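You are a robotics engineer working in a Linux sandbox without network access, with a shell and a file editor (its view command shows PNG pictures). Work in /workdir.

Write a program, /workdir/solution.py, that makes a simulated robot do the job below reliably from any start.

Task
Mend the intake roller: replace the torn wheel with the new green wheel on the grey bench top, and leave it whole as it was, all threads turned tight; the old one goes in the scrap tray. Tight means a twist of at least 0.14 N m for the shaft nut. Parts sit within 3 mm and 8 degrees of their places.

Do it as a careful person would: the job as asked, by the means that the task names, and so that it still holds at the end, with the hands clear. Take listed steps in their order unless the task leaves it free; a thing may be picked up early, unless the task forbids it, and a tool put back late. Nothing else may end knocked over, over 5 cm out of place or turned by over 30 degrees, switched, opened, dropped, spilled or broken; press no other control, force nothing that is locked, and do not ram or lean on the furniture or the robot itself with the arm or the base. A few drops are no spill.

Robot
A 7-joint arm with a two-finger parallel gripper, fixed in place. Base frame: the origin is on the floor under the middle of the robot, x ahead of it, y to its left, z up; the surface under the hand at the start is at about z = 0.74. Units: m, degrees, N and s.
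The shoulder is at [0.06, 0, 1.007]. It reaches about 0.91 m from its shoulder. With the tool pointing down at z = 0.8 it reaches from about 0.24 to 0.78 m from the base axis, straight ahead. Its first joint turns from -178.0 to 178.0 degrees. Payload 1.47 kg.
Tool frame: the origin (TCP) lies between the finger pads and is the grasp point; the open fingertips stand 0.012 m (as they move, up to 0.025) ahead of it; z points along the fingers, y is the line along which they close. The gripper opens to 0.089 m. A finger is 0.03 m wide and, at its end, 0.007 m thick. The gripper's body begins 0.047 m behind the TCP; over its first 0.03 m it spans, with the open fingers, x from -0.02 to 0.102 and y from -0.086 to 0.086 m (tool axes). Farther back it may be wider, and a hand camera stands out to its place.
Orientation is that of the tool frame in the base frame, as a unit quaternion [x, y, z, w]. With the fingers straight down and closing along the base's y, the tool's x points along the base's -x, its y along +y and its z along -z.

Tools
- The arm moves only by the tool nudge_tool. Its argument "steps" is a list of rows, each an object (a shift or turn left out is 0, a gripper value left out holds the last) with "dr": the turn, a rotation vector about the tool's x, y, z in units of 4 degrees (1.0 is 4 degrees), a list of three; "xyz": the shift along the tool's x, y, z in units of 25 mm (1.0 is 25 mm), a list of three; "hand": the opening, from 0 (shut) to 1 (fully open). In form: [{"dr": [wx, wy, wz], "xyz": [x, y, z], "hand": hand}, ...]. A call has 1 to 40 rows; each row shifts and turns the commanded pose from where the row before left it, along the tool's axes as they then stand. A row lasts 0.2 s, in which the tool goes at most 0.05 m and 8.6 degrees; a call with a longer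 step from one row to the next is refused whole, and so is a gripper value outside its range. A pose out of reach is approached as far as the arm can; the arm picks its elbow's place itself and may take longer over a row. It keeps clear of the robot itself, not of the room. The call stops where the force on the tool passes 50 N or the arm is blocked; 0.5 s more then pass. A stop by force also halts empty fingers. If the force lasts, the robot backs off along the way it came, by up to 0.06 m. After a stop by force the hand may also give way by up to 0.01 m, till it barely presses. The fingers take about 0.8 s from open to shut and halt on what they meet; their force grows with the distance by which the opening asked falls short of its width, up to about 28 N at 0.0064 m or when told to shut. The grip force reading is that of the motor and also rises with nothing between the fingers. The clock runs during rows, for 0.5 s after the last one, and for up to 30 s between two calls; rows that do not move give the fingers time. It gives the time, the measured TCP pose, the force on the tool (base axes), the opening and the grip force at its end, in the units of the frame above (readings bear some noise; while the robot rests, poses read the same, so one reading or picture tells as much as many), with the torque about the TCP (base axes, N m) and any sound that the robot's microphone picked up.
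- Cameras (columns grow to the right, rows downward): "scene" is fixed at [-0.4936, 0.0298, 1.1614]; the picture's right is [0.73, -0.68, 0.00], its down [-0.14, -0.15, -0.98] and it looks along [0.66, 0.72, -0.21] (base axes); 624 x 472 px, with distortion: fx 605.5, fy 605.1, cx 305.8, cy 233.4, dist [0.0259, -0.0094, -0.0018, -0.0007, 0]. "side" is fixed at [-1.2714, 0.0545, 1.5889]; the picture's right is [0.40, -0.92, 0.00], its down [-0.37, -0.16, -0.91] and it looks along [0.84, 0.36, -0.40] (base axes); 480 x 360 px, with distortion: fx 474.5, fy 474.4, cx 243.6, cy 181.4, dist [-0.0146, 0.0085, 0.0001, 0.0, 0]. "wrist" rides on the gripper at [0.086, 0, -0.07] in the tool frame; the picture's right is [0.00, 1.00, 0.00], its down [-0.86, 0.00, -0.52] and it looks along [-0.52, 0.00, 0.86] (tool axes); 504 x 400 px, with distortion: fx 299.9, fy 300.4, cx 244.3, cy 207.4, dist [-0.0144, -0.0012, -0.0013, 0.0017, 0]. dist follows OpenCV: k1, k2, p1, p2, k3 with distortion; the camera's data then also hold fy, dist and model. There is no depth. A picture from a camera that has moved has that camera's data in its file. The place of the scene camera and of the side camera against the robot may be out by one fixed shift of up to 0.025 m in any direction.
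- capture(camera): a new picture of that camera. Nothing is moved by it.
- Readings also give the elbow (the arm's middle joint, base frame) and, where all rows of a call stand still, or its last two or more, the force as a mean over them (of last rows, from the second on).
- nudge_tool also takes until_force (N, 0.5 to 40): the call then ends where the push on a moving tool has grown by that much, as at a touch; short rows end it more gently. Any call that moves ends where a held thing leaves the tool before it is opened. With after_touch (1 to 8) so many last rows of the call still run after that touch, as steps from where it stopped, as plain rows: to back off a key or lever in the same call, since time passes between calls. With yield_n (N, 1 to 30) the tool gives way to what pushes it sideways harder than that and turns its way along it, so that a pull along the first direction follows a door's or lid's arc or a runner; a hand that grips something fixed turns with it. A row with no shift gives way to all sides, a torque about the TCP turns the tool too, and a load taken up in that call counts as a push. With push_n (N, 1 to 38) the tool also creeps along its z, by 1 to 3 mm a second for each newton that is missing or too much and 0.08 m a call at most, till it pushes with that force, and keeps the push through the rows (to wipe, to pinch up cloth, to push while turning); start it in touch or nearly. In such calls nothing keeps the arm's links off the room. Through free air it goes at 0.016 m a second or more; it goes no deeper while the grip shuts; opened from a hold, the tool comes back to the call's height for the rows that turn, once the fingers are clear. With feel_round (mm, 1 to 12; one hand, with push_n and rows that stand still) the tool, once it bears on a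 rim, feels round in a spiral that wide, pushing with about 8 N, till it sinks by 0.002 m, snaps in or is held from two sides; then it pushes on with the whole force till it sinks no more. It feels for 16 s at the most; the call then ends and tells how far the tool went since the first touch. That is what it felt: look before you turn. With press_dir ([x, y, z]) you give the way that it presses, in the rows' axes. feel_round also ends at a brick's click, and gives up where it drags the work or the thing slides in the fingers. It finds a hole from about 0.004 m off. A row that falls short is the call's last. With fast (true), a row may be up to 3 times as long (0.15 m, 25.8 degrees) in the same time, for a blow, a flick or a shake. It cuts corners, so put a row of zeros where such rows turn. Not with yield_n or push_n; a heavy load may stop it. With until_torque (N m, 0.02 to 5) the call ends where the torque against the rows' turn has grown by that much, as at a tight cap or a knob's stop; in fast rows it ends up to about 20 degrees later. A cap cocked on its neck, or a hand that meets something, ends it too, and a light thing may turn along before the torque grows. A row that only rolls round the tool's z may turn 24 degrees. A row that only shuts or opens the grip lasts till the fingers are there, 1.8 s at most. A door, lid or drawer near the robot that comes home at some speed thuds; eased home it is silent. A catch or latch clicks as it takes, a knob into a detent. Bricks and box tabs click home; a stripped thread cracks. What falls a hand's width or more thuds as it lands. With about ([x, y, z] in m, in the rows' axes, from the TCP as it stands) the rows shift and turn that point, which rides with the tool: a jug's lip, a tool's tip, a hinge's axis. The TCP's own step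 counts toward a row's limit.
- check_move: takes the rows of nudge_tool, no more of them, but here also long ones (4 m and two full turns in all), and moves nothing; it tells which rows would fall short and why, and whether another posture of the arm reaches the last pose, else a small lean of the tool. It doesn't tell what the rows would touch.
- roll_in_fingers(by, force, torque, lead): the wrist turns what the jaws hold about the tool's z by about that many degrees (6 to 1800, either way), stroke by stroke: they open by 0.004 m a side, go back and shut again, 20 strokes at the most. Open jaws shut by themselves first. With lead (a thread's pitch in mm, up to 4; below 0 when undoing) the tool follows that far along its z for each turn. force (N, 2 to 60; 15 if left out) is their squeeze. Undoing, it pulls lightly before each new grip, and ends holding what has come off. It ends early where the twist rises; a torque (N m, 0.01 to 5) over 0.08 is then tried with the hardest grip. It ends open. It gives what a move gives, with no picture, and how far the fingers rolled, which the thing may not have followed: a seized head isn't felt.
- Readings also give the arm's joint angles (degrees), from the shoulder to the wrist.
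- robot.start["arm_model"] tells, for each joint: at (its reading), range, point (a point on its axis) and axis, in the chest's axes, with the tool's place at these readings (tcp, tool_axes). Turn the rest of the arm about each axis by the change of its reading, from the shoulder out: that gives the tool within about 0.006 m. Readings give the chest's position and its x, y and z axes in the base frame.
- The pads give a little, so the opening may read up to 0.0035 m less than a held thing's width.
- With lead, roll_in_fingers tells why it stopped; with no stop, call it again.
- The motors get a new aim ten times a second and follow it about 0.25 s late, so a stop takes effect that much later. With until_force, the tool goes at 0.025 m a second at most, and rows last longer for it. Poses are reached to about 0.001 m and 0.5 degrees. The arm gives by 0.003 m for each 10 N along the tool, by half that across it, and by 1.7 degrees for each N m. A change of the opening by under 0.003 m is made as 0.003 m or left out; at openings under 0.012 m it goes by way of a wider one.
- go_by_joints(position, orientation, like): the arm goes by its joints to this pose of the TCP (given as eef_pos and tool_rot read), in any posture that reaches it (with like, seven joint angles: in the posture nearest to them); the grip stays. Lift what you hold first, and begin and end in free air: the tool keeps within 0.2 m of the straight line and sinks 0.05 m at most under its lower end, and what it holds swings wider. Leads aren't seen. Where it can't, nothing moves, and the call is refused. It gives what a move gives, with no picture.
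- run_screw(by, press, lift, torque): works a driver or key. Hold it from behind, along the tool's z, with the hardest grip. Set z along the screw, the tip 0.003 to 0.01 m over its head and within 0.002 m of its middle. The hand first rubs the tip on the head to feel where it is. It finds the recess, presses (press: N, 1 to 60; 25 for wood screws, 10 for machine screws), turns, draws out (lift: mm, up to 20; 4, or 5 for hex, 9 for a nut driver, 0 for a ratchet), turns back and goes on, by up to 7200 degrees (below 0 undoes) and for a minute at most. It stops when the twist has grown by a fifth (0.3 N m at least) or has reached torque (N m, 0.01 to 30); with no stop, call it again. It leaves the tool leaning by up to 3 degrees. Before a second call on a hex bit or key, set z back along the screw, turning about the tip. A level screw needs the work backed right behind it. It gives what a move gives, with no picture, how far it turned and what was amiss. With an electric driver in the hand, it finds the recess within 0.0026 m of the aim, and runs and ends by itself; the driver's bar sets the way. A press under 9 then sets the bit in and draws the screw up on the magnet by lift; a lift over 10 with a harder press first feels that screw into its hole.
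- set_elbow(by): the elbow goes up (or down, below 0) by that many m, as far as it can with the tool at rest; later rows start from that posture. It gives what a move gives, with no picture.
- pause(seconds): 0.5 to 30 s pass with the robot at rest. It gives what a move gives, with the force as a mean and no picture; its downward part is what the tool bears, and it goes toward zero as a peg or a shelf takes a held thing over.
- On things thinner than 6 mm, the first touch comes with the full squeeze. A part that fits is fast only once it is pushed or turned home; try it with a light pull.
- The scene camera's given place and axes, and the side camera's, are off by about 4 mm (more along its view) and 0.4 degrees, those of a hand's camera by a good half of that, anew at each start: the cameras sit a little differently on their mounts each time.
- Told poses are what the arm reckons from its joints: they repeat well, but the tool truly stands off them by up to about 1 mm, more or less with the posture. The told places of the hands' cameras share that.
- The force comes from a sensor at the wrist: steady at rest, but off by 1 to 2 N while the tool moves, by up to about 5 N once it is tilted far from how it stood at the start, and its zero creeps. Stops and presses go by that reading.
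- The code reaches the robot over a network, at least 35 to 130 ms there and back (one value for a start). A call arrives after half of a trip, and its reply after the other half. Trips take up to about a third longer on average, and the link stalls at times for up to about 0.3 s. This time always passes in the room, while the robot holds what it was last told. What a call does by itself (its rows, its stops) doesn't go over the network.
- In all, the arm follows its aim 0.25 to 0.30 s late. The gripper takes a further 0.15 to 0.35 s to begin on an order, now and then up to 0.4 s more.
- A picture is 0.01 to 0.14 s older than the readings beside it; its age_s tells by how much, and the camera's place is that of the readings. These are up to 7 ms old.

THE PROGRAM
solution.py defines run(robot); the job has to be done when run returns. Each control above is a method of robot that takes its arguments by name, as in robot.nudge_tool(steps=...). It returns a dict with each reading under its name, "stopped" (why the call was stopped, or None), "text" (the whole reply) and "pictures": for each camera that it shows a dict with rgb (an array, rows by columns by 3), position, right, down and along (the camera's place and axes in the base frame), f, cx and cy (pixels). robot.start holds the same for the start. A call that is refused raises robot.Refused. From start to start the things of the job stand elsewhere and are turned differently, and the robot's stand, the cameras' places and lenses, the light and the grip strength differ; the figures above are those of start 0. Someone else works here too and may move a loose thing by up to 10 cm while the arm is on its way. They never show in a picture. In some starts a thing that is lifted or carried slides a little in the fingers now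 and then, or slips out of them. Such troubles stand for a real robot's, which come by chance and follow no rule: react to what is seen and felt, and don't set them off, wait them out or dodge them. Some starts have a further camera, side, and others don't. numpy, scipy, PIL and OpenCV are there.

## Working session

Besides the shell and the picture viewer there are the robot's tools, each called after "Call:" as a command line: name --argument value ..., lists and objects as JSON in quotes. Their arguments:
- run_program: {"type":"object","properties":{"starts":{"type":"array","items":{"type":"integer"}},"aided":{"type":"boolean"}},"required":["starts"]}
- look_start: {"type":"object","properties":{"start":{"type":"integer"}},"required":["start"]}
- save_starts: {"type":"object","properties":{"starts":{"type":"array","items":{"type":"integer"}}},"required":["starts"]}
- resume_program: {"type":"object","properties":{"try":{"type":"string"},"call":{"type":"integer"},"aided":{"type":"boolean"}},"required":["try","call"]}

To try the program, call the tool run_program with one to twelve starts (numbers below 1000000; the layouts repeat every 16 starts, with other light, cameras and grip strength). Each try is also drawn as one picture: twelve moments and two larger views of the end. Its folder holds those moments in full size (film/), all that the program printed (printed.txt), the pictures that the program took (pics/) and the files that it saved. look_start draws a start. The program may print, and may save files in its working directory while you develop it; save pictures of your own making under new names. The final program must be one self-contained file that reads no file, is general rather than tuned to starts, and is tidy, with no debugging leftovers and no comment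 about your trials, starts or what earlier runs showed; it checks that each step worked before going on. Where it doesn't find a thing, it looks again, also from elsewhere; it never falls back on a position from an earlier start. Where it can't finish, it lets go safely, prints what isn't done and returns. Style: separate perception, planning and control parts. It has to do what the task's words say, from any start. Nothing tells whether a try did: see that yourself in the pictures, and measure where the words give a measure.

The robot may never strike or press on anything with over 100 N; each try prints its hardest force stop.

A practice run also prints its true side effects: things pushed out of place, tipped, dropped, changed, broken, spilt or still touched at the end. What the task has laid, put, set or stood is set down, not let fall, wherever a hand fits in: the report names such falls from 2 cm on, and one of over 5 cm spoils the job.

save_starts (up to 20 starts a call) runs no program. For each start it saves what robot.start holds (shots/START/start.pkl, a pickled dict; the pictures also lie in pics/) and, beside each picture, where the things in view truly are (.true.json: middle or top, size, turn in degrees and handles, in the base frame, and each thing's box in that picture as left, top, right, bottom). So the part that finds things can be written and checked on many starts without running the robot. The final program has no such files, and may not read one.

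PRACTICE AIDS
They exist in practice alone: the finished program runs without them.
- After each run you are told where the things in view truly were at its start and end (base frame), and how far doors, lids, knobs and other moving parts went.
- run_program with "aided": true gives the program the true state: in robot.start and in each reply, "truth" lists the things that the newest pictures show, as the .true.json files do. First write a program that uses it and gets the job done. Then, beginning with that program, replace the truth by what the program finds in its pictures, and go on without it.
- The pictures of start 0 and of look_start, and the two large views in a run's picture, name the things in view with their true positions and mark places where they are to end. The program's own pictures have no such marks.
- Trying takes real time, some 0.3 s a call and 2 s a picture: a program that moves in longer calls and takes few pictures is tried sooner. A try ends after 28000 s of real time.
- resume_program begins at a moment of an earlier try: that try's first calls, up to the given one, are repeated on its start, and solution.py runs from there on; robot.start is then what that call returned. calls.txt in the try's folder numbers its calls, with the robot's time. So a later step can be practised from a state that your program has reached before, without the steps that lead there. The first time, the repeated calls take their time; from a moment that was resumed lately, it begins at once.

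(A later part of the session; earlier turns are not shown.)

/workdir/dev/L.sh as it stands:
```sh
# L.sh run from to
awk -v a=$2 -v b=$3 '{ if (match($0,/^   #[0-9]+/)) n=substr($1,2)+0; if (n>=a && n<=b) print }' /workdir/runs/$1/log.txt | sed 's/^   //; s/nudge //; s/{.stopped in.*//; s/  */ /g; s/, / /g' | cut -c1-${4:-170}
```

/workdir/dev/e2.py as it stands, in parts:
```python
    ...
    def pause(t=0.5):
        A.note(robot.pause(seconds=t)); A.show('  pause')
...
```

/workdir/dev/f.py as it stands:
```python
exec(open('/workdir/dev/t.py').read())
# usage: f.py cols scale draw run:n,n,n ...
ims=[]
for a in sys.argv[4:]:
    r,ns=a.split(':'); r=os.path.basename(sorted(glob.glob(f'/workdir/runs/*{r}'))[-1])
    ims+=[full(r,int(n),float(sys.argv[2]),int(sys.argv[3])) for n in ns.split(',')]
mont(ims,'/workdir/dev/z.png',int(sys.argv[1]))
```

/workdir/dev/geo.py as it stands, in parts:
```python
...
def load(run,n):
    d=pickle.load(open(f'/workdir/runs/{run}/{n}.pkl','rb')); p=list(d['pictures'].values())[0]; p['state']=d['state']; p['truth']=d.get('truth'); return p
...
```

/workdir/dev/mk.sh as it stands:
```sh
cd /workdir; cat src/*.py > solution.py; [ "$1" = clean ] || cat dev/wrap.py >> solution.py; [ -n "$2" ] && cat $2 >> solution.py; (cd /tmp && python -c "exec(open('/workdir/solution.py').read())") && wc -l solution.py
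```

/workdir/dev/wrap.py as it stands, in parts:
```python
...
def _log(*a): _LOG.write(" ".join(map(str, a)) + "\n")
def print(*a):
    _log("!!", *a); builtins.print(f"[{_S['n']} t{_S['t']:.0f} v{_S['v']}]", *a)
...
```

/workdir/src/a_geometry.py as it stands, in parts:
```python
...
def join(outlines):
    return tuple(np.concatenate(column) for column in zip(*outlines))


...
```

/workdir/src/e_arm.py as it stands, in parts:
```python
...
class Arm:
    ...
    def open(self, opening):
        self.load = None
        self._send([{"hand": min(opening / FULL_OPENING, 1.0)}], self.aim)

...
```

```bash
cd /workdir && echo == 23; sh dev/L.sh 011_start23 206 225 150 | grep -v pause; echo == 26; sh dev/L.sh 011_start26 153 196 150| grep -v pause
```

```text
== 23
 VIEW v26
> confirm new wheel
 rest WHEEL mid [766.7 140.4 751. ] yaw 94.0 tilt 0.0 s0.63 TRUE green wheel d [-0.3 0.4 0. ] dyaw 0.0 tilt 0
< confirm True
> close_on new wheel
#208 t336.5 n13 f5.0 [764.6 131. 771.2] [60.4 30.9] F [0.3 -0.2 0.2] Tz 0.02 op 66.4 0.0 
#209 t337.3 n1 [763.8 130.3 770.3] [60.4 30.9] F [0.1 0.0 0.3] Tz 0.0 op 66.4 0.0 
#210 t338.1 n1 [763.3 131.2 769.3] [60.3 30.9] F [0.2 -0.3 0.3] Tz 0.02 op 66.4 0.0 
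#211 t339.5 n1 [763.3 131.1 769.4] [60.3 30.9] F [0.0 -0.4 0.4] Tz 0.01 op 50.4 27.7 
#212 t341.2 n6 [763.2 131. 819.3] [60.4 30.8] F [0.2 -0.1 -0.2] Tz 0.01 op 50.4 28.3 
> bring_to_shaft new wheel 3
#213 t342.7 n6 [763.1 132. 928.6] [60.3 30.8] F [0.1 -0.5 0.1] Tz 0.01 op 38.4 0.1 row 5: the held thing left the tool {'heard': 'thud'}
!! Trying to put on the new wheel: the part has left the fingers.
> fit new wheel 3
> find new wheel
#215 t344.9 n2 [762.8 132.5 969.4] [60.2 30.8] F [0.1 -0.5 0.1] Tz 0.02 op 38.4 0.0 
#216 t347.4 n9 [668.6 121.3 970.4] [ 0.3 31.2] F [0.1 -0.2 0.1] Tz 0.01 op 38.4 0.0 
 VIEW v27
> search new wheel
 rest WHEEL mid [764.1 136.8 751.1] yaw 33.2 tilt 0.0 s0.54 TRUE green wheel d [0.1 0.8 0.1] dyaw 0.2 tilt 0
#219 t350.1 n1 [665.4 118.5 969.9] [-0. 31.1] F [0.1 -0.2 0.0] Tz 0.01 op 38.4 0.0 
 VIEW v28
> confirm new wheel
 rest WHEEL mid [764.5 136.9 751. ] yaw 33.2 tilt 0.0 s0.54 TRUE green wheel d [0.5 0.9 0. ] dyaw 0.2 tilt 0
< confirm True
> take new wheel
> pick_up new wheel
#223 t353.0 n1 [665.8 118.5 970. ] [ 0. 30.7] F [0.2 0.1 0.3] Tz -0.01 op 66.4 0.0 
#224 t355.4 n9 [761.1 128.4 970.1] [60.8 30.8] F [0.4 -0.1 0.3] Tz 0.02 op 66.4 0.0 
#225 t357.1 n6 [761.2 128.6 819.6] [60.6 30.9] F [0.0 -0.1 0.7] Tz 0.0 op 66.4 0.1 
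== 26
#153 t256.0 n7 [ 592.3 -335.7 969.8] [ 0.4 30.9] F [-0.2 -0.5 0.5] Tz 0.03 op 36.4 0.1 
> close_on upper spacer
#154 t261.0 n22 f5.0 [ 592.6 -336.6 883.5] [ 0.3 31. ] F [-0.1 0.0 0.6] Tz -0.01 op 36.4 0.1 
#155 t261.9 n1 [ 591.2 -336. 882.2] [ 0.3 31. ] F [0.2 -0.3 0.2] Tz -0.02 op 36.4 0.0 
#156 t263.3 n1 [ 591.1 -336. 882.4] [ 0.3 31. ] F [0.2 -0.4 0.6] Tz -0.02 op 20.8 27.7 
#157 t266.0 n14 f12 [ 591.2 -335.7 916.6] [ 0.2 30.6] F [-0.6 -0.2 -0.7] Tz 0.09 op 14.0 16.8 row 10: TOUCH 
#159 t268.5 n7 f12 [ 591. -335.7 916.6] [ 0.1 30.9] F [0.2 -0.7 -0.6] Tz -0.02 op 14.0 16.9 row 3: TOUCH 
#161 t271.0 n7 f12 [ 591. -335.7 916.6] [ 0.1 30.9] F [0.3 -0.2 -0.5] Tz -0.02 op 14.0 16.6 row 3: TOUCH 
> land
#163 t273.2 n8 f5.0 [ 591. -335.7 916.5] [-0. 31.2] F [0.5 0.0 0.2] Tz -0.14 op 14.0 17.0 row 3: TOUCH 
#165 t275.4 n8 f5.0 [ 591. -335.7 916.5] [-0. 31.2] F [0.5 0.4 0.4] Tz -0.25 op 14.0 16.6 row 3: TOUCH 
< land False
> release upper spacer
#167 t277.7 n1 [ 591. -335.7 916.5] [ 0.1 31. ] F [0.4 -0.3 0.2] Tz -0.02 op 28.8 0.0 
#168 t279.6 n6 [ 591.4 -336.2 966.5] [ 0.2 31.1] F [0.3 -0.2 0.2] Tz -0.03 op 28.8 0.1 
!! Trying to take off the upper spacer: the upper spacer binds on the shaft.
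> remove upper spacer
> find upper spacer
> take upper spacer
> draw_off upper spacer
#169 t280.8 n1 [ 591.3 -336.2 966.4] [ 0.2 31.1] F [0.3 -0.1 0.1] Tz -0.03 op 36.8 0.1 
#170 t281.6 n1 [ 591.1 -336.3 969.3] [ 0.1 31. ] F [0.3 -0.3 0.4] Tz -0.02 op 36.8 0.0 
> close_on upper spacer
#171 t286.6 n22 f5.0 [ 591.5 -336.4 883. ] [ 0.2 31. ] F [0.5 -0.3 0.5] Tz -0.02 op 36.8 0.0 
#172 t287.5 n1 [ 590.4 -336. 881.9] [ 0.2 31.1] F [0.3 -0.5 0.3] Tz 0.0 op 36.8 0.0 
#173 t288.9 n1 [ 590.5 -335.8 882.1] [ 0.2 31.1] F [0.5 0.3 0.8] Tz -0.02 op 20.8 27.9 
#174 t292.3 n14 f12 [ 590.5 -335.6 950.4] [ 0.2 31.1] F [0.2 -0.4 0.5] Tz 0.0 op 20.8 28.0 
> park upper spacer
#175 t293.2 n1 [ 590.2 -335.7 971.1] [ 0.1 31. ] F [0.0 -0.1 0.3] Tz -0.02 op 20.8 27.6 
#176 t296.3 n10 [ 322. -212.5 970.8] [-0.3 31. ] F [0.4 -0.2 -0.1] Tz -0.03 op 20.8 27.6 
 VIEW v19
> set_down upper spacer
#180 t299.0 n3 [ 391.2 -270.2 971.3] [-0.1 31. ] F [-0.1 0.1 0.2] Tz -0.01 op 20.8 28.5 
#181 t300.8 n5 [ 391. -269.9 822.8] [-0.1 31. ] F [0.3 -0.1 0.3] Tz -0.03 op 20.8 27.8 
 VIEW v20
> inspect
 held SPACER mid [ 398.5 -276. 800.3] yaw 37.6 tilt 0.3 s0.52 slid [-0.7 -0. 0.3] [-0.1 0.4 0.2] TRUE hex spacer d [-0.5 0. -0.7] dyaw 0.6 tilt 0
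< inspect True
#184 t304.2 n1 [ 392.3 -270. 824. ] [-0.3 31. ] F [0.2 -0.3 0.0] Tz -0.02 op 20.8 28.0 
> land
#185 t306.7 n12 f5.0 [ 392.1 -270.4 785. ] [-0.2 31.1] F [0.5 0.3 1.5] Tz -0.05 op 9.6 0.1 row 11: the held thing left the tool 
!! Trying to take off the upper spacer: the part has left the fingers.
> remove upper spacer
> find upper spacer
#187 t309.8 n7 [ 391.3 -269.9 969.9] [-0.2 31. ] F [0.5 -0.4 0.0] Tz -0.02 op 9.6 0.1 
#188 t311.4 n4 [ 321.6 -213. 969.4] [-0.2 31.2] F [0.3 -0.3 0.4] Tz -0.02 op 9.6 0.0 
 VIEW v21
> search upper spacer
 rest SPACER mid [ 529.5 -350.3 750.2] yaw 29.3 tilt 0.0 s0.23 TRUE roller pulley d [-69.5 -9.3 -27.8] dyaw -15.7 tilt 0
 rest SPACER mid [ 630.3 -174.3 750.7] yaw 91.9 tilt 90.0 s0.27 TRUE green wheel d [ -9.7 -28.3 -0.3] dyaw 28.9 tilt 0
 rest SPACER mid [ 341.1 -563.8 750.7] yaw 170.9 tilt 90.0 s0.53 TRUE scrap tray d [-83.9 -7.8 -9.3] dyaw 13.9 tilt 0
 rest SPACER mid [ 428.3 -359.2 750.7] yaw 168.5 tilt 90.0 s0.27 TRUE shaft collar d [-5.7 -2.2 4.7] dyaw 14.5 tilt 0
 rest SPACER mid [ 554.3 -200.5 750.7] yaw 39.8 tilt 90.0 s0.30 TRUE shaft nut d [-4.7 -9.5 3.7] dyaw 21.8 tilt 0
 rest SPACER mid [ 411.7 -273.9 750.2] yaw 31.0 tilt 0.0 s0.56 TRUE hex spacer d [-0.3 0.1 0.2] dyaw -5.0 tilt 0
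 rest SPACER mid [ 224. -146.9 750.7] yaw 50.5 tilt 90.0 s0.37 TRUE hex spacer d [-188. 127.1 0.7] dyaw 14.5 tilt 0
 rest SPACER mid [ 140.9 -267.2 750.7] yaw 44.7 tilt 90.0 s0.25 TRUE hex spacer d [-271.1 6.8 0.7] dyaw 8.7 tilt 0
 rest SPACER mid [ 59.8 -346.8 750.7] yaw 149.3 tilt 90.0 s0.15 TRUE hex spacer d [-352.2 -72.8 0.7] dyaw -6.7 tilt 0
#191 t315.8 n1 [ 333.2 -211.8 969.4] [-0.1 31. ] F [0.2 0.0 0.3] Tz -0.03 op 9.6 0.2 
 VIEW v22
> confirm upper spacer
 rest SPACER mid [ 412. -273.8 750.2] yaw 36.1 tilt 0.0 s0.56 TRUE hex spacer d [-0. 0.2 0.2] dyaw 0.1 tilt 0
< confirm True
> scrap middle wheel
> find middle wheel
> take middle wheel
> draw_off middle wheel
#194 t318.8 n1 [ 333. -211.8 969.4] [-0. 31.] F [0.3 0.2 0.6] Tz -0.05 op 66.4 0.1 
#195 t321.4 n10 [ 591.4 -336.8 970.9] [ 0.1 30.9] F [0.6 0.0 0.6] Tz -0.05 op 66.4 0.1 
> close_on middle wheel
#196 t327.7 n28 f5.0 [ 589.5 -336. 858.2] [ 0.1 31. ] F [0.6 -0.2 0.6] Tz -0.03 op 66.4 0.1 
```

```bash
cd /workdir && echo == 18; sh dev/L.sh 011_start18 246 296 170 | grep -v "pause\|^[<>]"; sh dev/L.sh 011_start18 350 380 170 | grep -v "pause\|^[<>]"; echo == 25; sh dev/L.sh 011_start25 322 340 190| grep -v "pause\|^[<>]"
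```

```text
== 18
#247 t391.2 n3 [557. 180.5 969.5] [-4.1 30.6] F [0.2 0.5 -0.3] Tz -0.04 op 20.9 27.6 
#248 t392.0 n1 [556.9 180.5 955.2] [-4.1 30.6] F [0.0 0.5 -0.1] Tz -0.03 op 20.9 28.1 
#249 t392.8 n1 [556.1 179.6 955.2] [-4. 30.6] F [-0.2 0.4 -0.2] Tz -0.03 op 20.9 27.9 
#250 t394.5 n6 f5.0 [556.5 179.2 935.2] [-3.9 30.7] F [-0.3 0.6 0.2] Tz -0.05 op 20.9 27.6 
#251 t395.3 n1 f20 [556.5 179.3 934.2] [-3.9 30.7] F [0.0 0.8 0.0] Tz -0.06 op 20.9 27.8 
#252 t396.1 n1 [556.5 179.3 934.3] [-4. 30.6] F [0.1 0.7 0.0] Tz -0.05 op 20.9 27.6 
#253 t416.4 n2 [556.7 180.4 883. ] [-5.2 31.4] F [-5.3 -3.2 9.1] Tz -0.11 op 20.9 28.5 {'the tool went since the first touch': [0.0 0.0006 -0.0002]}
#254 t417.2 n1 [556.7 180.5 883.3] [-6.1 31.2] F [-3.1 -2.4 2.2] Tz -0.04 op 20.9 28.0 
#255 t422.6 n24 [556.3 180.4 883.1] [-6.4 31.6] F [0.5 0.0 7.1] Tz -0.07 op 20.9 27.3 
#256 t423.4 n1 [556.5 180.1 883.5] [-6.3 31.2] F [-0.5 0.8 1.3] Tz 0.02 op 20.9 27.8 
#257 t428.8 n24 [556.7 180.2 883.2] [-6.4 30.7] F [0.4 0.6 7.0] Tz -0.07 op 20.9 28.1 
#258 t429.6 n1 [556.9 179.9 883.5] [-6.5 30.3] F [2.4 1.7 1.8] Tz -0.04 op 20.9 28.1 
#259 t432.3 n11 f20 [556.6 180.3 934. ] [-6.5 30. ] F [-0.1 0.4 -0.3] Tz -0.04 op 20.9 28.1 
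#260 t433.3 n2 [556.2 179.6 934.1] [ 1.4 30. ] F [-0.2 0.3 -0.1] Tz -0.02 op 20.9 27.8 
#261 t434.1 n1 [557.1 178.2 934.4] [ 1.5 30. ] F [0.1 0.3 0.2] Tz -0.02 op 20.9 27.9 
#262 t446.1 n2 [557.7 180.4 925.8] [-3.7 31.7] F [-0.2 0.8 0.3] Tz -0.1 op 20.9 28.0 row 2: it sank and bears again or is held from two sides {'the tool went since the fi
#263 t451.4 n24 [556.8 180.3 919.3] [-3.7 32.2] F [0.7 0.3 4.8] Tz -0.01 op 20.9 27.7 
#264 t452.2 n1 [557.1 180.2 919.4] [-3.7 31.8] F [1.9 1.5 -3.0] Tz -0.02 op 20.9 28.5 
#265 t457.6 n24 [556.6 180. 895.7] [-3.4 31.7] F [0.7 1.2 0.1] Tz -0.04 op 20.9 27.9 
#266 t458.3 n1 [556.7 180.1 899.6] [-3.4 31.7] F [-0.4 1.1 -0.4] Tz -0.03 op 20.9 28.0 
#267 t460.5 n8 f20 [555.7 179.3 938.2] [-3.4 31.7] F [0.1 0.5 0.6] Tz -0.05 op 20.9 27.8 
#268 t461.2 n1 [555.9 179.5 938.2] [-9.2 31.1] F [-0.2 0.6 -0.4] Tz -0.04 op 20.9 27.5 
#269 t462.0 n1 [555.7 181. 934.2] [-9.1 31. ] F [0.2 0.7 0.2] Tz -0.05 op 20.9 27.7 
#270 t462.8 n1 [555.8 179.3 934.3] [-8.9 31.1] F [-0.2 0.4 0.4] Tz -0.04 op 20.9 27.6 
#271 t463.6 n1 [556.7 180.1 934.2] [-9.1 31.1] F [-0.3 0.5 0.1] Tz -0.04 op 20.9 27.7 
#272 t472.7 n2 [556. 180.1 882.7] [-6.9 33.1] F [0.2 0.7 1.0] Tz -0.03 op 20.9 27.6 row 2: it sank and bears again or is held from two sides {'the tool went since the fir
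#273 t478.1 n24 [555.9 180.1 882.4] [-6.9 33.4] F [-0.3 0.6 7.6] Tz -0.06 op 20.9 28.1 
#274 t478.9 n1 [555.9 180.1 882.7] [-7. 33.2] F [1.6 1.4 2.2] Tz -0.06 op 20.9 27.8 
#275 t484.2 n24 [556.1 180.1 882.5] [-7.1 33.1] F [0.1 0.9 7.8] Tz -0.06 op 20.9 28.0 
#276 t485.2 n1 [556.2 180. 882.8] [-7. 32.6] F [2.5 0.8 0.1] Tz 0.02 op 20.9 28.0 
#277 t488.8 n15 f15 [555.6 179.7 955.4] [-7.1 32.6] F [0.0 0.2 -0.3] Tz -0.02 op 20.9 28.0 
!! Trying to put on the upper spacer: the upper spacer does not go down the shaft.
#278 t489.5 n1 [555.3 179.6 970.1] [-7.1 32.6] F [0.3 0.1 0.1] Tz -0.01 op 20.9 27.9 
#279 t490.7 n3 [489. 154.7 970.3] [-0.1 30.9] F [-0.2 1.1 -0.2] Tz -0.07 op 20.9 27.6 
 VIEW v31
 held SPACER mid [496.7 156.6 946.7] yaw 154.9 tilt 2.1 s0.57 slid [-2.1 0. 1.6] [ 0.6 -2.1 -1. ] TRUE hex spacer d [-0.3 -0.4 -1.3] dyaw -0.1 tilt 2
#283 t494.3 n3 [555.3 180. 968.6] [-5. 32.3] F [0.2 0.7 0.0] Tz -0.04 op 20.9 27.9 
#284 t495.1 n1 [555.6 179.6 957. ] [-4.8 32.5] F [0.1 0.5 0.2] Tz -0.03 op 20.9 27.6 
#285 t495.9 n1 [556.2 178.9 957.3] [-4.9 32.4] F [0.0 1.0 0.1] Tz -0.07 op 20.9 27.8 
#286 t497.6 n6 f5.0 [556.6 179.1 937.7] [-4.9 32.4] F [0.1 0.5 0.1] Tz -0.03 op 20.9 28.3 
#287 t498.4 n1 f20 [556.9 179.1 936.4] [-4.9 32.4] F [-0.2 0.4 0.0] Tz -0.04 op 20.9 28.2 
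#288 t499.2 n1 [556.9 179. 936.6] [-4.9 32.4] F [-0.3 0.3 -0.1] Tz -0.03 op 20.9 27.4 
#289 t508.3 n2 [555.8 179.5 882.5] [-5.1 33.7] F [0.2 0.1 1.3] Tz -0.01 op 20.9 28.1 row 2: it sank and bears again or is held from two sides {'the tool went since the fi
#290 t509.8 n1 [555.8 179.5 882.5] [-5.1 33.7] F [0.1 0.0 0.2] Tz 0.0 op 28.8 0.0 
#291 t511.6 n6 [555.4 179.3 932.3] [-5.2 33.7] F [0.0 0.3 0.2] Tz -0.03 op 28.8 0.1 
#292 t512.5 n2 [555.2 179.1 969.2] [-5.1 33.7] F [0.4 0.5 -0.1] Tz -0.04 op 28.8 0.1 
#293 t514.9 n9 [331.2 289.3 969.2] [-0.1 31. ] F [0.0 0.7 0.3] Tz -0.04 op 28.8 0.0 
 VIEW v32
 rest WHEEL mid [400.5 362.8 750.4] yaw -124.0 tilt 0.0 s0.53 TRUE green wheel d [ 1.5 0.8 -0.6] dyaw -1.0 tilt 0
#350 t595.0 n5 [440.9 284.9 969.8] [ 0. -0.2] F [0.0 0.8 0.3] Tz 0.0 op 43.5 0.1 
#351 t596.7 n6 [440. 284.3 816.3] [0. 0.] F [0.2 0.6 0.5] Tz 0.0 op 43.5 0.0 
 VIEW v39
 rest NUT mid [440.8 282.8 746.9] yaw -132.9 tilt 0.0 s0.55 TRUE shaft nut d [ 0.8 -1.2 -0.1] dyaw -27.9 tilt 0
#354 t601.1 n13 f5.0 [440. 282.6 766.7] [0.2 0. ] F [-0.2 -0.1 0.5] Tz 0.0 op 43.5 0.0 
#355 t601.8 n1 [440.9 283.3 767.1] [0.2 0. ] F [0.0 0.8 0.3] Tz 0.0 op 43.5 0.2 
#356 t603.0 n1 [440.9 283.3 767. ] [0.2 0. ] F [-0.1 0.7 0.3] Tz 0.0 op 27.6 27.7 
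#357 t604.8 n6 [440.6 282.7 816.4] [0.2 0. ] F [0.1 0.6 -0.4] Tz 0.0 op 27.6 27.8 
#358 t606.5 n6 [440.9 282.7 969.8] [0.3 0. ] F [0.2 0.3 -0.4] Tz 0.0 op 27.6 28.3 
#359 t608.3 n6 [489.8 155.5 969.1] [ 0.2 30.9] F [-0.3 0.4 -0.1] Tz -0.03 op 27.6 27.8 
 VIEW v40
 held NUT mid [499.5 157.8 951.6] yaw -148.5 tilt 31.8 s0.47 slid [-0.8 0.1 0.3] [-0. 0.8 0. ] TRUE shaft nut d [ 0.5 -1.2 -1.4] dyaw 29.5 tilt 31
#362 t612.0 n20 [515.9 165.3 968.4] [45.3 19.5] F [-0.1 0.3 0.0] Tz -0.01 op 27.6 28.1 {'out of reach approached as far as the arm can': 'row 8 (row 8: joint 6 7 at its e
#363 t612.7 n1 [517.9 169.5 956.6] [44.7 19.4] F [0.5 0.2 -0.1] Tz 0.01 op 27.6 28.6 
#364 t613.9 n3 f5.0 [518.9 173. 946.7] [44.4 19.5] F [0.0 0.1 -0.1] Tz 0.0 op 27.6 27.9 
#365 t614.9 n2 [521.9 157.6 941.1] [46. 19.5] F [0.2 0.3 -0.1] Tz 0.0 op 27.6 28.4 {'out of reach approached as far as the arm can': 'row 2 (row 2: joint 6 7 at its end (
#366 t615.6 n2 [522.9 155.4 939.8] [46.3 19.5] F [0.1 0.7 -0.6] Tz 0.0 op 27.6 28.2 {'out of reach approached as far as the arm can': 'row 1 (row 1: joint 6 7 at its end 
#367 t616.4 n2 [523.5 153.2 939.8] [46. 19.6] F [0.2 0.4 -0.5] Tz 0.01 op 27.6 27.8 {'out of reach approached as far as the arm can': 'row 1 (row 1: joint 6 7 at its end 
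#368 t619.7 n13 f3.5 [525.1 156.9 928.7] [45.7 19.6] F [0.2 0.3 -0.1] Tz 0.0 op 27.6 28.1 
!! Trying to screw the nut on tight: the nut did not meet the stud.
#369 t620.8 n2 [518. 145.7 962.4] [46.1 19.6] F [0.4 0.3 -0.3] Tz 0.02 op 27.6 27.5 
#370 t625.4 n20 [477.9 211.7 978.1] [-89.1 19.3] F [-0.1 0.2 -0.1] Tz -0.02 op 27.6 27.8 
 VIEW v41
 held NUT mid [485.5 209. 959.7] yaw 122.4 tilt 25.5 s0.59 slid [ 0.5 -0. -0.6] [-0. -1. -0.] TRUE shaft nut d [ 0.5 -0. -0.3] dyaw -29.6 tilt 25
#373 t631.5 n20 [517.8 145.6 962.2] [46.4 20.6] F [0.7 0.4 -0.5] Tz 0.02 op 27.6 28.5 
#374 t632.2 n1 [521.3 149.1 948.4] [46.5 20.6] F [0.6 0.7 -0.4] Tz 0.01 op 27.6 28.3 
#375 t633.4 n3 f5.0 [523.1 153. 939.2] [46. 20.5] F [0.3 0.3 0.0] Tz 0.02 op 27.6 28.0 
#376 t634.2 n2 [524.3 149.2 939. ] [46. 20.6] F [0.6 0.5 -0.2] Tz 0.02 op 27.6 27.8 {'out of reach approached as far as the arm can': 'row 1 (row 1: joint 6 7 at its end 
#377 t634.9 n2 [525.1 146.9 938.7] [46.3 20.6] F [0.2 0.8 -0.5] Tz -0.01 op 27.6 27.9 {'out of reach approached as far as the arm can': 'row 1 (row 1: joint 6 7 at its en
#378 t635.7 n2 [526.3 145.6 938.7] [46. 20.5] F [0.3 0.3 -0.2] Tz 0.01 op 27.6 28.0 {'out of reach approached as far as the arm can': 'row 1 (row 1: joint 6 7 at its end 
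#379 t638.9 n13 f3.5 [528.4 149.1 927.2] [45.7 20.5] F [0.5 0.4 -0.6] Tz 0.03 op 27.6 27.4 
!! Trying to screw the nut on tight: the nut did not meet the stud.
#380 t640.0 n2 [521.1 138.5 961.5] [46.6 20.6] F [0.4 0.5 -0.4] Tz 0.01 op 27.6 28.5 
== 25
#322 t506.2 n6 [ 495.3 -190.4 969.4] [-0. 0.] F [-0.6 0.1 0.0] Tz -0.04 op 27.6 28.5 
#323 t507.8 n5 [ 464.5 -293.4 968.4] [-0.1 30.8] F [-1.4 1.7 1.3] Tz -0.05 op 27.6 27.6 
 VIEW v39
 held NUT mid [ 471.6 -298.7 949.3] yaw 173.3 tilt 30.4 s0.43 slid [-1. -0. 0.5] [-0. -0.3 0. ] TRUE shaft nut d [-0.4 0.3 -1.7] dyaw -13.7 tilt 31
#326 t514.0 n20 [ 529.1 -339.6 968.6] [124.8 0.2] F [-0.3 0.1 0.1] Tz -0.03 op 27.6 28.1 
#327 t514.8 n1 [ 529.4 -339.5 955.4] [124.6 0.2] F [-0.5 -0.1 0.2] Tz -0.03 op 27.6 27.3 
#328 t516.0 n3 f5.0 [ 529. -339.3 944.5] [124.6 0.4] F [-0.6 0.1 0.0] Tz -0.03 op 27.6 27.5 
#329 t516.8 n1 [ 528.3 -340.6 945.8] [124.7 0.4] F [-0.6 0.2 -0.1] Tz -0.03 op 27.6 27.4 
#330 t519.3 n13 f3.5 [ 528.4 -341. 939.3] [124.8 0.3] F [-0.6 -0.7 0.4] Tz -0.04 op 27.6 28.1 row 10: TOUCH 
#332 t537.7 n2 [ 528.5 -341. 938.7] [123.9 0.4] F [-3.7 2.1 7.8] Tz -0.02 op 27.6 28.1 {'the tool went since the first touch': [0.0 0.0 -0.0007]}
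#333 t538.5 n1 [ 528.5 -341. 938.7] [123.9 0.3] F [-2.2 1.0 4.7] Tz -0.03 op 27.6 27.9 
#334 t547.1 n40 [ 527.9 -341.4 937.8] [-125.9 0.4] F [-3.8 1.3 5.8] Tz 0.0 op 27.6 28.0 
#335 t548.7 n5 f4 [ 528. -341.3 937.8] [-126. 0.4] F [-2.4 -1.8 -2.5] Tz -0.04 op 27.6 28.0 
!! Trying to screw the nut on tight: the nut has not caught its thread.
#336 t549.8 n1 [ 527.1 -341.5 948.8] [-125.9 0.9] F [-0.6 -1.1 3.6] Tz -0.05 op 27.6 27.7 row 1: the force on the tool passed its limit at 50 N (the readings are from after the st {'stops so
!! Trying to screw the nut on tight: the arm stopped in row 1: the force on the tool passed its limit at 50 N (the readings are from after the stop); the commanded pose is now the measured o
#338 t552.0 n1 [ 526.7 -340.8 966.8] [-125.9 1.3] F [-0.7 -0.1 0.3] Tz -0.03 op 15.6 0.0 row 1: the held thing left the tool {'stops so far': '1 the hardest at 50 N'}
!! Trying to screw the nut on tight: the part has left the fingers.
#340 t557.7 n20 [ 446.5 -281.8 969.8] [ 0.3 30.6] F [-1.5 1.6 1.3] Tz -0.06 op 15.6 0.0 {'stops so far': '1 the hardest at 50 N'}
```

```bash
cd /workdir && grep "#362 " runs/011_start18/log.txt; cat > dev/j.py <<'EOF'
import pickle,sys,glob,numpy as np
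np.set_printoptions(precision=0,suppress=True,linewidth=200)
r=sys.argv[1]
for n in range(int(sys.argv[2]),int(sys.argv[3])+1):
    try: s=pickle.load(open(f'/workdir/runs/{r}/v{n}.pkl','rb'))['state']
    except FileNotFoundError: break
    p=np.array(s['eef_pos']); print(n,np.array(s['joint angles']),'r %.2f z %.2f'%(np.hypot(p[0]-.06,p[1]),p[2]))
EOF
python dev/j.py 011_start18 1 41; python - <<'EOF'
import pickle
s=pickle.load(open('/workdir/shots/0/start.pkl','rb'))
print([ (j['range']) for j in s['arm_model']['joints']] if 'joints' in s['arm_model'] else s['arm_model'])
EOF
```

```text
   #362 t612.0 nudge n20 [515.9 165.3 968.4] [45.3 19.5] F [-0.1, 0.3, 0.0] Tz -0.01 op 27.6 28.1  {'out of reach, approached as far as the arm can': 'row 8 (row 8: joint 6, 7 at its end (1 is at the shoulder); short by 0.004 m and 5.0 degrees)'}
1 [ 20. -26.   0. 124.   0.  51.  -0.] r 0.46 z 1.15
2 [ 19.  -4.   1. 134.   1.  19.  -1.] r 0.53 z 0.97
3 [ 20.  12.  -0. 101.   0.  66. -90.] r 0.53 z 0.97
4 [ 26.  12.  -7. 101.   2.  66.  -1.] r 0.54 z 0.97
5 [ 32.  12. -13. 101.   3.  66.  88.] r 0.54 z 0.97
6 [ 54. -32. -14. 127. -12.  53.  10.] r 0.44 z 1.15
7 [ 36. -32. -27. 124. -22.  55.  17.] r 0.45 z 1.15
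8 [ 14. -51. -29. 165. -40.  36.  28.] r 0.35 z 0.97
9 [ 41. -51. -22. 166. -31.  35.  22.] r 0.34 z 0.97
10 [  5. -46.  34. 160.  44.  34. -32.] r 0.37 z 0.97
11 [-14.  22.  51. 126. -24.  43.  18.] r 0.47 z 0.82
12 [-12.  22.  50. 124. -24.  46.  17.] r 0.48 z 0.82
13 [-20. -35.  28. 157.  33.  27. -24.] r 0.40 z 0.97
14 [-106.  -25.  119.  144.   14.    1.   32.] r 0.50 z 0.82
15 [-106.  -25.  119.  144.   14.    1.   32.] r 0.50 z 0.82
16 [  5. -44.  43. 156.  52.  36. -37.] r 0.40 z 0.97
17 [-114.  -13.  172.  136.   96.   -5.  -85.] r 0.49 z 0.82
18 [-90. -16. 148. 134. 111.   1. -97.] r 0.49 z 0.82
19 [  6. -63.  37. 166.  52.  49. -37.] r 0.33 z 0.97
20 [ -35.   -7.   88.  149.  123.   -1. -108.] r 0.39 z 0.82
21 [-33.  -6.  88. 150. 114.  -2. -99.] r 0.39 z 0.82
22 [-127.   34.  140.  142.  130.  -46. -125.] r 0.35 z 0.97
23 [-75.  26.  80. 148.  78. -31. -77.] r 0.44 z 0.82
24 [-75.  25.  80. 148.  77. -30. -76.] r 0.44 z 0.82
25 [ -87.   39.  138.  145.  124.  -50. -118.] r 0.34 z 0.97
26 [-42.  25.  80. 149.  74. -30. -73.] r 0.43 z 0.82
27 [ -58.   35.  105.  123.  116.  -51. -122.] r 0.46 z 0.97
28 [ -66.   43.  139.  147.  122.  -53. -115.] r 0.33 z 0.97
29 [-38.  19.  94. 160.  68. -27. -61.] r 0.39 z 0.82
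30 [ -54.   42.  106.  124.  109.  -57. -117.] r 0.46 z 0.97
31 [ -58.   33.  104.  123.  119.  -50. -124.] r 0.46 z 0.97
32 [ -50.   33.  123.  135.  122.  -48. -121.] r 0.40 z 0.97
33 [  4.  25.  59. 135.  86. -25. -86.] r 0.49 z 0.82
34 [ -60.   27.  102.  121.  126.  -44. -130.] r 0.46 z 0.97
35 [ -93.   31.  122.  133.  124.  -46. -124.] r 0.40 z 0.97
36 [-19.  33.  49. 122.  96. -46. -66.] r 0.50 z 0.82
37 [ -62.   24.  102.  120.  131.  -42. -134.] r 0.46 z 0.97
38 [ -75.   29.  134.  137.  131.  -43. -127.] r 0.37 z 0.97
39 [   2.   55.   62.   91.  128.  -67. -142.] r 0.47 z 0.82
40 [ -64.   16.   98.  118.  143.  -38. -145.] r 0.46 z 0.97
41 [-14.  40.  81. 102. 113. -80. -33.] r 0.47 z 0.98
{'at': [82.8, -2.51, 0.59, 82.45, 0.02, 100.06, -96.61], 'range': [[-175.0, 175.0], [-116.0, 118.0], [-175.0, 175.0], [-3.0, 181.0], [-175.0, 175.0], [-95.0, 178.0], [-175.0, 175.0]], 'point': [[0.06, 0.0, 0.0], [0.06, 0.0, 0.0], [0.0584, -0.0127, 0.2927], [0.0644, 0.0394, 0.295], [0.1016, 0.3609, 0.4312], [0.1016, 0.3609, 0.4312], [0.1104, 0.4364, 0.3342]], 'axis': [[0.0, 0.0, 1.0], [-0.9921, 0.1253, 0.0], [-0.0055, -0.0435, 0.999], [-0.9934, 0.1151, -0.0005], [0.1132, 0.9781, 0.1748], [-0.9934, 0.115, -0.0001], [0.0001, 0.0001, -1.0]], 'slides': [False, False, False, False, False, False, False], 'tcp': [0.1104, 0.4364, 0.1844], 'tool_axes': [[-1.0, -0.0001, -0.0001], [-0.0001, 1.0, 0.0001], [0.0001, 0.0001, -1.0]]}
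```

```bash
cd /workdir && cat > dev/j2.py <<'EOF'
import pickle,sys,glob,numpy as np
from scipy.spatial.transform import Rotation
for r in sorted(glob.glob(f'/workdir/runs/{sys.argv[1]}_*')):
    o=[]
    for n in range(1,200):
        try: s=pickle.load(open(f'{r}/v{n}.pkl','rb'))['state']
        except FileNotFoundError: break
        S=np.array([.06,0,1.007]); w=np.array(s['eef_pos'])-0.247*Rotation.from_quat(s['tool_rot']).as_matrix()[:,2]-S; w/=np.linalg.norm(w)
        e=np.array(s['elbow'])-S; l=np.cross([0,0,1],w); l/=np.linalg.norm(l); u=np.cross(w,l)
        o.append('%d/%d'%(np.degrees(np.arctan2(e@l,e@u)),s['joint angles'][4]))
    print(r[-7:],' '.join(o[6::int(sys.argv[2])]))
EOF
python dev/j2.py 011 2
```

```text
start16 -1/-1 -1/-3 -19/-25 19/41 -8/-59 0/23 5/10 0/-19 -16/-5 4/9 -5/-11 -2/-40 24/44 10/22 0/-25 7/18 -3/-6 -6/-9 3/7
start17 -8/-9 0/0 -12/-16 7/17 0/-17 0/-6 4/10 -3/-21 4/-31 0/-1 0/0 -1/-14 0/0 0/0 0/12 0/-2 0/0
start18 -20/-22 -16/-30 -18/-24 15/33 23/14 7/96 34/52 8/114 -22/77 -37/123 -38/116 -16/67 -36/118 -15/86 -32/124 -25/131 -42/128 -44/113 -43/113 -43/112
start19 -6/-7 5/10 -13/-15 10/22 0/-26 4/116 10/20 -1/12 -7/-2 -6/-12 2/4 0/7 9/19 4/10 -2/-20 6/16 8/20 -4/-31 11/27 14/31 -7/-45
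start20 -6/-7 -7/-17 -23/-28 15/32 -17/-67 0/2 2/4 0/-3 15/73 -3/-7 0/0 0/-11 3/7 0/0 -4/-21 6/16 0/1
start21 -6/-7 -2/-4 -17/-23 24/46 0/11 0/2 2/5 0/-9 2/-36 1/4 0/1 -2/-45 13/24 2/3 1/-40 7/18 1/3
start22 -12/-15 3/7 -4/-6 8/21 -1/-31 0/4 1/2 0/3 -13/12 0/-1 3/7 -1/15 30/48 38/55 -2/29 -2/-6 -3/-8 8/11 -18/-34
start23 -5/-5 3/7 -13/-17 7/18 0/-41 -12/-60 23/40 0/6 -4/-53 -6/-12 -6/-11 -36/-8 12/24 0/1 -7/-41 9/23 1/2 -19/-24 6/12
start25 -14/-16 -7/-16 -11/-16 6/12 0/11 -2/-38 5/12 -1/19 0/-17 0/1 2/6 0/3 2/7 0/0 0/-5 1/3 0/-2 -27/-47 15/28 -2/-5 -11/-24 -15/-18 -17/-37 -13/-30 -19/-39 -10/-23 -14/-16 -17/-37 -13/-30 -18/-39 -27/-31 -28/-32 -11/-25
start26 -5/-7 1/2 -12/-16 7/16 0/-29 -9/-44 8/14 3/6 0/0 0/0 1/-36 7/15 0/0 0/-2 -6/-13 0/0 6/8 -7/-14
start27 -8/-9 5/11 -5/-7 9/22 0/-32 0/-4 4/9 -5/-32 6/-20 -2/-4 0/1 -3/-20 -6/-13 0/-1 0/9 -10/-23 -1/-2
start28 -4/-5 -1/-3 -21/-26 13/31 0/-59 -17/-64 28/46 0/0 4/-10 0/-1 0/0 0/-1 2/7 0/0 0/-4 4/13 0/0
```

```bash
cd /workdir && for r in runs/011_*; do echo $r; grep -A14 "^> start_nut" $r/log.txt | grep "held" | head -1 | cut -c50-150;  grep -A22 "^> start_nut" $r/log.txt | grep -A7 "f3.5" | grep -v "pause\|^[<>]" | head -4| sed 's/^   //; s/nudge //; s/  */ /g; s/, / /g; s/it sank and.*sides/SANK/; s/the tool went since the first touch//' | cut -c1-150; done 2>/dev/null | grep -v "^--" | head -70
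```

```text
runs/011_start16
 31.3 s0.40 slid [-0.7 -0.2  0.2] [ 0.  -0.1  0. ] TRUE shaft nut d [-0.7 -0.5 -0.5] dyaw -8.2 tilt 3
#344 t561.3 n13 f3.5 [ 16.4 664.6 941.1] [124.8 -0.3] F [-0.4 0.1 0.4] Tz -0.02 op 27.8 27.9 row 6: TOUCH 
#346 t568.9 n2 [ 15.9 664.3 938.4] [125.1 -0.3] F [-0.4 -0.4 0.9] Tz -0.03 op 27.8 27.7 row 2: SANK {'': [0.0 0.0 -0.0003]}
#347 t577.6 n40 [ 17.6 664.5 937.8] [-124.6 -0.4] F [-0.8 -0.6 0.6] Tz 0.0 op 27.8 28.2 
#348 t579.2 n5 f4 [ 17.6 664.5 937.8] [-124.6 -0.4] F [-0.5 -0.9 -0.4] Tz -0.03 op 27.8 27.9 row 5: TOUCH 
runs/011_start17
ilt 30.7 s0.45 slid [-1.2 -0.   0.9] [ 0.  -0.4  0. ] TRUE shaft nut d [ 0.1  0.9 -2.3] dyaw -18.1 ti
#327 t525.4 n13 f3.5 [ 528.7 -410.9 938.7] [124.9 0.4] F [-0.2 -0.9 0.6] Tz 0.0 op 27.6 27.7 row 8: TOUCH 
#329 t534.6 n2 [ 528.6 -410.6 938.5] [124.7 -0.3] F [0.7 -1.0 0.8] Tz -0.03 op 27.6 28.0 row 2: SANK {'': [-0.0001 0.0003 -0.0002]}
#330 t543.2 n40 [ 527.8 -412.2 937.7] [-124.7 -0.2] F [0.0 0.0 0.6] Tz 0.0 op 27.6 28.2 
#331 t544.8 n5 f4 [ 527.8 -412.2 937.7] [-124.7 -0.2] F [-0.1 0.3 -0.5] Tz -0.02 op 27.6 27.4 row 5: TOUCH 
runs/011_start18
t 31.8 s0.47 slid [-0.8  0.1  0.3] [-0.   0.8  0. ] TRUE shaft nut d [ 0.5 -1.2 -1.4] dyaw 29.5 tilt 
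#368 t619.7 n13 f3.5 [525.1 156.9 928.7] [45.7 19.6] F [0.2 0.3 -0.1] Tz 0.0 op 27.6 28.1 
!! Trying to screw the nut on tight: the nut did not meet the stud.
#369 t620.8 n2 [518. 145.7 962.4] [46.1 19.6] F [0.4 0.3 -0.3] Tz 0.02 op 27.6 27.5 
#370 t625.4 n20 [477.9 211.7 978.1] [-89.1 19.3] F [-0.1 0.2 -0.1] Tz -0.02 op 27.6 27.8 
runs/011_start19
runs/011_start20
t 30.5 s0.45 slid [-1.5 -0.1  1.1] [ 0.  -0.6  0. ] TRUE shaft nut d [-0.7  0.2 -1.9] dyaw -19.5 tilt
#326 t510.5 n13 f3.5 [664.2 184.1 939.2] [124.5 0.4] F [0.1 -0.5 -0.3] Tz -0.02 op 27.6 28.0 row 9: TOUCH 
#328 t528.8 n2 [664.1 183.7 938.5] [126. 0.1] F [-2.1 1.9 0.5] Tz -0.07 op 27.6 27.7 {'': [0.0 0.0001 -0.0006]}
#329 t529.6 n1 [664.1 183.7 938.6] [125.6 0.1] F [0.0 3.3 -3.5] Tz 0.03 op 27.6 27.7 
#330 t538.2 n40 [664.7 183. 938.1] [-124.1 -0. ] F [-3.0 3.5 -3.6] Tz 0.03 op 27.6 27.6 
runs/011_start21
 30.9 s0.45 slid [-1.7 -0.   1.4] [ 0.  -0.5  0. ] TRUE shaft nut d [-0.1 -0.6 -2.4] dyaw -18.8 tilt 
#324 t505.3 n13 f3.5 [481.8 457.9 939.3] [124.7 0.1] F [0.8 -0.3 -0.1] Tz -0.03 op 27.5 27.7 row 10: TOUCH 
#326 t513.9 n2 [481.8 457.9 938.9] [126.3 0.1] F [-0.3 0.0 0.1] Tz 0.0 op 27.5 27.5 row 2: SANK {'': [0.0 -0.0001 -0.0003]}
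#327 t522.5 n40 [482.8 457.1 938.2] [-123.6 0.2] F [-2.0 0.6 0.0] Tz 0.0 op 27.5 27.8 
#328 t524.0 n5 f4 [482.8 457.1 938.2] [-123.6 0.2] F [-2.0 0.5 -1.5] Tz -0.03 op 27.5 27.6 row 5: TOUCH 
runs/011_start22
ilt 30.0 s0.45 slid [-3.5  0.1  0.6] [-0.  -0.8 -0. ] TRUE shaft nut d [-0.1  0.2 -1.7] dyaw -21.7 ti
#353 t580.1 n13 f3.5 [ 389.2 -478.5 939.4] [124.7 0.6] F [0.2 -0.7 0.5] Tz -0.01 op 27.5 27.6 row 9: TOUCH 
#355 t586.7 n2 [ 389.3 -478.4 939.2] [123.9 0.4] F [0.4 -1.1 0.6] Tz -0.02 op 27.5 27.7 row 2: SANK {'': [0.0001 0.0001 -0.0002]}
#356 t595.3 n40 [ 383.2 -482.3 938.2] [-125.5 -0. ] F [0.5 1.3 0.2] Tz 0.0 op 27.5 27.9 
#357 t596.8 n5 f4 [ 383.2 -482.2 938.2] [-125.4 -0. ] F [0.2 -0.2 -0.8] Tz -0.02 op 27.5 27.8 row 4: TOUCH 
runs/011_start23
t 31.3 s0.43 slid [-0.6 -0.   0.3] [-0.   0.1 -0. ] TRUE shaft nut d [-0.3 -0.3 -1.2] dyaw -21.8 tilt
#344 t528.1 n13 f3.5 [664.7 183.1 939.3] [125. -0.4] F [0.6 -0.8 0.4] Tz -0.02 op 27.6 28.1 row 7: TOUCH 
#346 t532.8 n2 [664.5 183.1 939.2] [125. -0.8] F [1.1 -0.4 0.4] Tz -0.03 op 27.6 27.9 row 2: SANK {'': [-0.0002 0.0 -0.0001]}
#347 t541.4 n40 [665.2 182.2 938.3] [-125.2 -0.9] F [2.3 2.7 -0.5] Tz 0.01 op 27.6 27.7 
#348 t542.9 n5 f4 [665.2 182.2 938.3] [-125.1 -1. ] F [-0.2 1.6 0.0] Tz -0.04 op 27.6 27.8 row 5: TOUCH 
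runs/011_start25
ilt 30.4 s0.43 slid [-1.  -0.   0.5] [-0.  -0.3  0. ] TRUE shaft nut d [-0.4  0.3 -1.7] dyaw -13.7 ti
#330 t519.3 n13 f3.5 [ 528.4 -341. 939.3] [124.8 0.3] F [-0.6 -0.7 0.4] Tz -0.04 op 27.6 28.1 row 10: TOUCH 
#332 t537.7 n2 [ 528.5 -341. 938.7] [123.9 0.4] F [-3.7 2.1 7.8] Tz -0.02 op 27.6 28.1 {'': [0.0 0.0 -0.0007]}
#333 t538.5 n1 [ 528.5 -341. 938.7] [123.9 0.3] F [-2.2 1.0 4.7] Tz -0.03 op 27.6 27.9 
#334 t547.1 n40 [ 527.9 -341.4 937.8] [-125.9 0.4] F [-3.8 1.3 5.8] Tz 0.0 op 27.6 28.0 
runs/011_start26
ilt 30.7 s0.44 slid [-0.9  0.   0.8] [-0.  -0.2 -0. ] TRUE shaft nut d [-0.5  0.4 -1.1] dyaw -17.5 ti
#346 t558.6 n13 f3.5 [ 599.3 -341.1 940. ] [125.1 0.4] F [0.2 -1.1 -0.6] Tz 0.01 op 27.6 28.3 row 7: TOUCH 
#348 t570.0 n2 [ 599.1 -341.1 939.4] [123.6 -0.4] F [1.1 -0.8 0.5] Tz -0.04 op 27.6 27.8 row 2: SANK {'': [-0.0001 0.0002 -0.0006]}
#349 t578.7 n40 [ 599. -341.1 938.5] [-126.5 -0.2] F [0.6 0.2 -0.2] Tz 0.01 op 27.6 27.6 
#350 t580.2 n5 f4 [ 599.1 -341.1 938.5] [-126.5 -0.2] F [0.1 0.6 -1.5] Tz -0.03 op 27.6 27.4 row 5: TOUCH 
runs/011_start27
ilt 30.3 s0.46 slid [-1.5  0.   1. ] [ 0.  -0.6 -0. ] TRUE shaft nut d [-0.8  0.5 -2.3] dyaw -17.6 ti
#328 t511.0 n13 f3.5 [ 457.6 -482.6 939. ] [124.7 0.8] F [-0.3 -0.7 0.1] Tz 0.0 op 27.9 27.8 row 9: TOUCH 
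#330 t529.3 n2 [ 457.7 -482.9 938.2] [125.9 1.2] F [-1.4 10.2 7.4] Tz 0.03 op 27.9 27.4 {'': [0.0 -0.0002 -0.0008]}
#331 t530.2 n1 [ 457.6 -483. 938.2] [126. 1.4] F [0.4 8.3 3.8] Tz 0.04 op 27.9 27.9 
#332 t538.8 n40 [ 457. -483.1 937.1] [-123.7 1. ] F [-0.1 10.6 3.4] Tz 0.03 op 27.9 27.8 
runs/011_start28
 30.5 s0.45 slid [-1.7  0.   1.4] [-0.  -0.6 -0. ] TRUE shaft nut d [-0.3 -0.9 -2.4] dyaw -16.6 tilt 
#332 t547.0 n13 f3.5 [411.8 528.7 940.3] [124.9 0.5] F [0.3 0.1 -0.6] Tz 0.02 op 27.5 27.7 row 8: TOUCH 
#334 t565.6 n2 [412.6 528.5 938.4] [123.7 0.1] F [5.7 6.5 -0.6] Tz -0.01 op 27.5 27.9 {'': [0.001 0.0 -0.0006]}
#335 t566.5 n1 [412.2 528.2 938.9] [123.7 -0.2] F [5.5 6.1 -2.8] Tz 0.02 op 27.5 28.0 
#336 t575.2 n40 [411.1 529.4 938.5] [-126.3 -0.2] F [5.8 6.9 -3.3] Tz 0.05 op 27.5 28.0 
```

```bash
cd /workdir && cat > dev/x.py <<'EOF'
def _run(robot):
    def show(r): _log('    ', r['stopped'], [k for k in r if k not in ('t','eef_pos')][:40])
    r=robot.pause(seconds=0.5); show(r)
    _log(robot.check_move(steps=[{}])['text'][:400])
    try: r=robot.nudge_tool(steps=[{}]*8,yield_n=1)
    except robot.Refused as e: _log('REF',e)
    r=robot.pause(seconds=0.5)
    try: r=robot.set_elbow(by=0.001)
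    except robot.Refused as e: _log('REF',e)
    r=robot.pause(seconds=0.5)
    try: r=robot.go_by_joints(position=r['eef_pos'],orientation=r['tool_rot'],like=r['joint angles'])
    except robot.Refused as e: _log('REF',e)
    r=robot.pause(seconds=0.5)
EOF
sh dev/mk.sh dev dev/x.py
```

```text
1553 solution.py
```

Call:
resume_program --try "011_start27" --call 330

```text
start 27: the program ran to its end; ended at 537 s after 8 calls; force stops 0; side effects: ir nut is still touched; picture: runs/012_start27/film.png
truly, at the start (base frame, m): roller pulley middle [0.458, -0.483, 0.778], turned -135.0 degrees; green wheel middle [0.458, -0.483, 0.797], turned -135.0 degrees; hex spacer middle [0.458, -0.483, 0.818], turned -135.0 degrees; green wheel middle [0.438, -0.602, 0.751], turned 124.0 degrees; hex spacer middle [0.458, -0.483, 0.86], turned -135.0 degrees; green wheel middle [0.458, -0.483, 0.88], turned -135.0 degrees; shaft collar middle [0.458, -0.483, 0.897], turned -135.0 degrees; shaft nut middle [0.458, -0.483, 0.912], turned -135.0 degrees; torn wheel middle [0.458, -0.483, 0.839], turned -135.0 degrees
truly, at the end (base frame, m): roller pulley middle [0.458, -0.483, 0.778], turned -135.0 degrees; green wheel middle [0.458, -0.483, 0.797], turned -135.0 degrees; hex spacer middle [0.458, -0.483, 0.818], turned -135.0 degrees; green wheel middle [0.458, -0.483, 0.839], turned 105.0 degrees; hex spacer middle [0.458, -0.483, 0.86], turned -134.0 degrees; green wheel middle [0.458, -0.483, 0.88], turned -135.0 degrees; shaft collar middle [0.458, -0.483, 0.897], turned -135.0 degrees; shaft nut middle [0.458, -0.483, 0.92], turned -45.0 degrees; torn wheel middle [0.238, -0.742, 0.755], turned 159.0 degrees; intake roller leaflet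 middle [0.604, -0.69, 0.873], turned -139.0 degrees; guard nut middle [0.644, -0.261, 0.758], turned -135.0 degrees; guard nut middle [0.68, -0.225, 0.758], turned -135.0 degrees; scrap tray middle [0.24, -0.744, 0.76], turned -120.0 degrees; fuse guard middle [0.751, -0.261, 0.763], turned -135.0 degrees; guard board middle [0.726, -0.236, 0.751], turned -135.0 degrees; white standoff middle [0.715, -0.19, 0.768], turned -135.0 degrees
```

```bash
cd /workdir && cat runs/012*/log.txt | cut -c1-400
```

```text
   #1 t530.3 pause n0 [ 457.7 -482.9  938.3] [126.    1.3] F [-1.2, 10.1, 7.6] Tz 0.02 op 27.9 27.6  
     None ['stopped', 'text', 'tool_rot', 'force', 'mean force', 'ft_torque', 'opening', 'finger_force', 'joint angles', 'elbow', 'chest position', 'chest axes', 'pictures']
every row is in reach
   #3 t532.6 nudge n8 [ 457.6 -483.   938.3] [125.8   1.3] F [-1.7, 10.1, 7.5] Tz -0.01 op 27.9 28.2  
   #4 t533.6 pause n0 [ 457.6 -483.   938.3] [125.8   1.4] F [-1.8, 10.4, 7.4] Tz -0.01 op 27.9 27.8  
   #5 t534.5 set_e n0 [ 457.6 -483.   938.3] [125.8   1.4] F [-1.7, 10.2, 7.4] Tz -0.01 op 27.9 27.7  
   #6 t535.5 pause n0 [ 457.6 -483.   938.3] [125.8   1.4] F [-1.6, 10.1, 7.5] Tz 0.0 op 27.9 28.0  
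   #7 t536.4 go_by n0 [ 457.6 -483.   938.3] [125.8   1.4] F [0.3, -0.5, 1.1] Tz 0.02 op 27.9 27.7  
   #8 t537.4 pause n0 [ 457.6 -483.   938.3] [125.8   1.4] F [0.2, -0.3, 0.6] Tz 0.02 op 27.9 27.8  
```

```bash
cd /workdir && python dev/f.py 2 1.5 0 011_start26:21 011_start19:33
```

```text
(no output)
```

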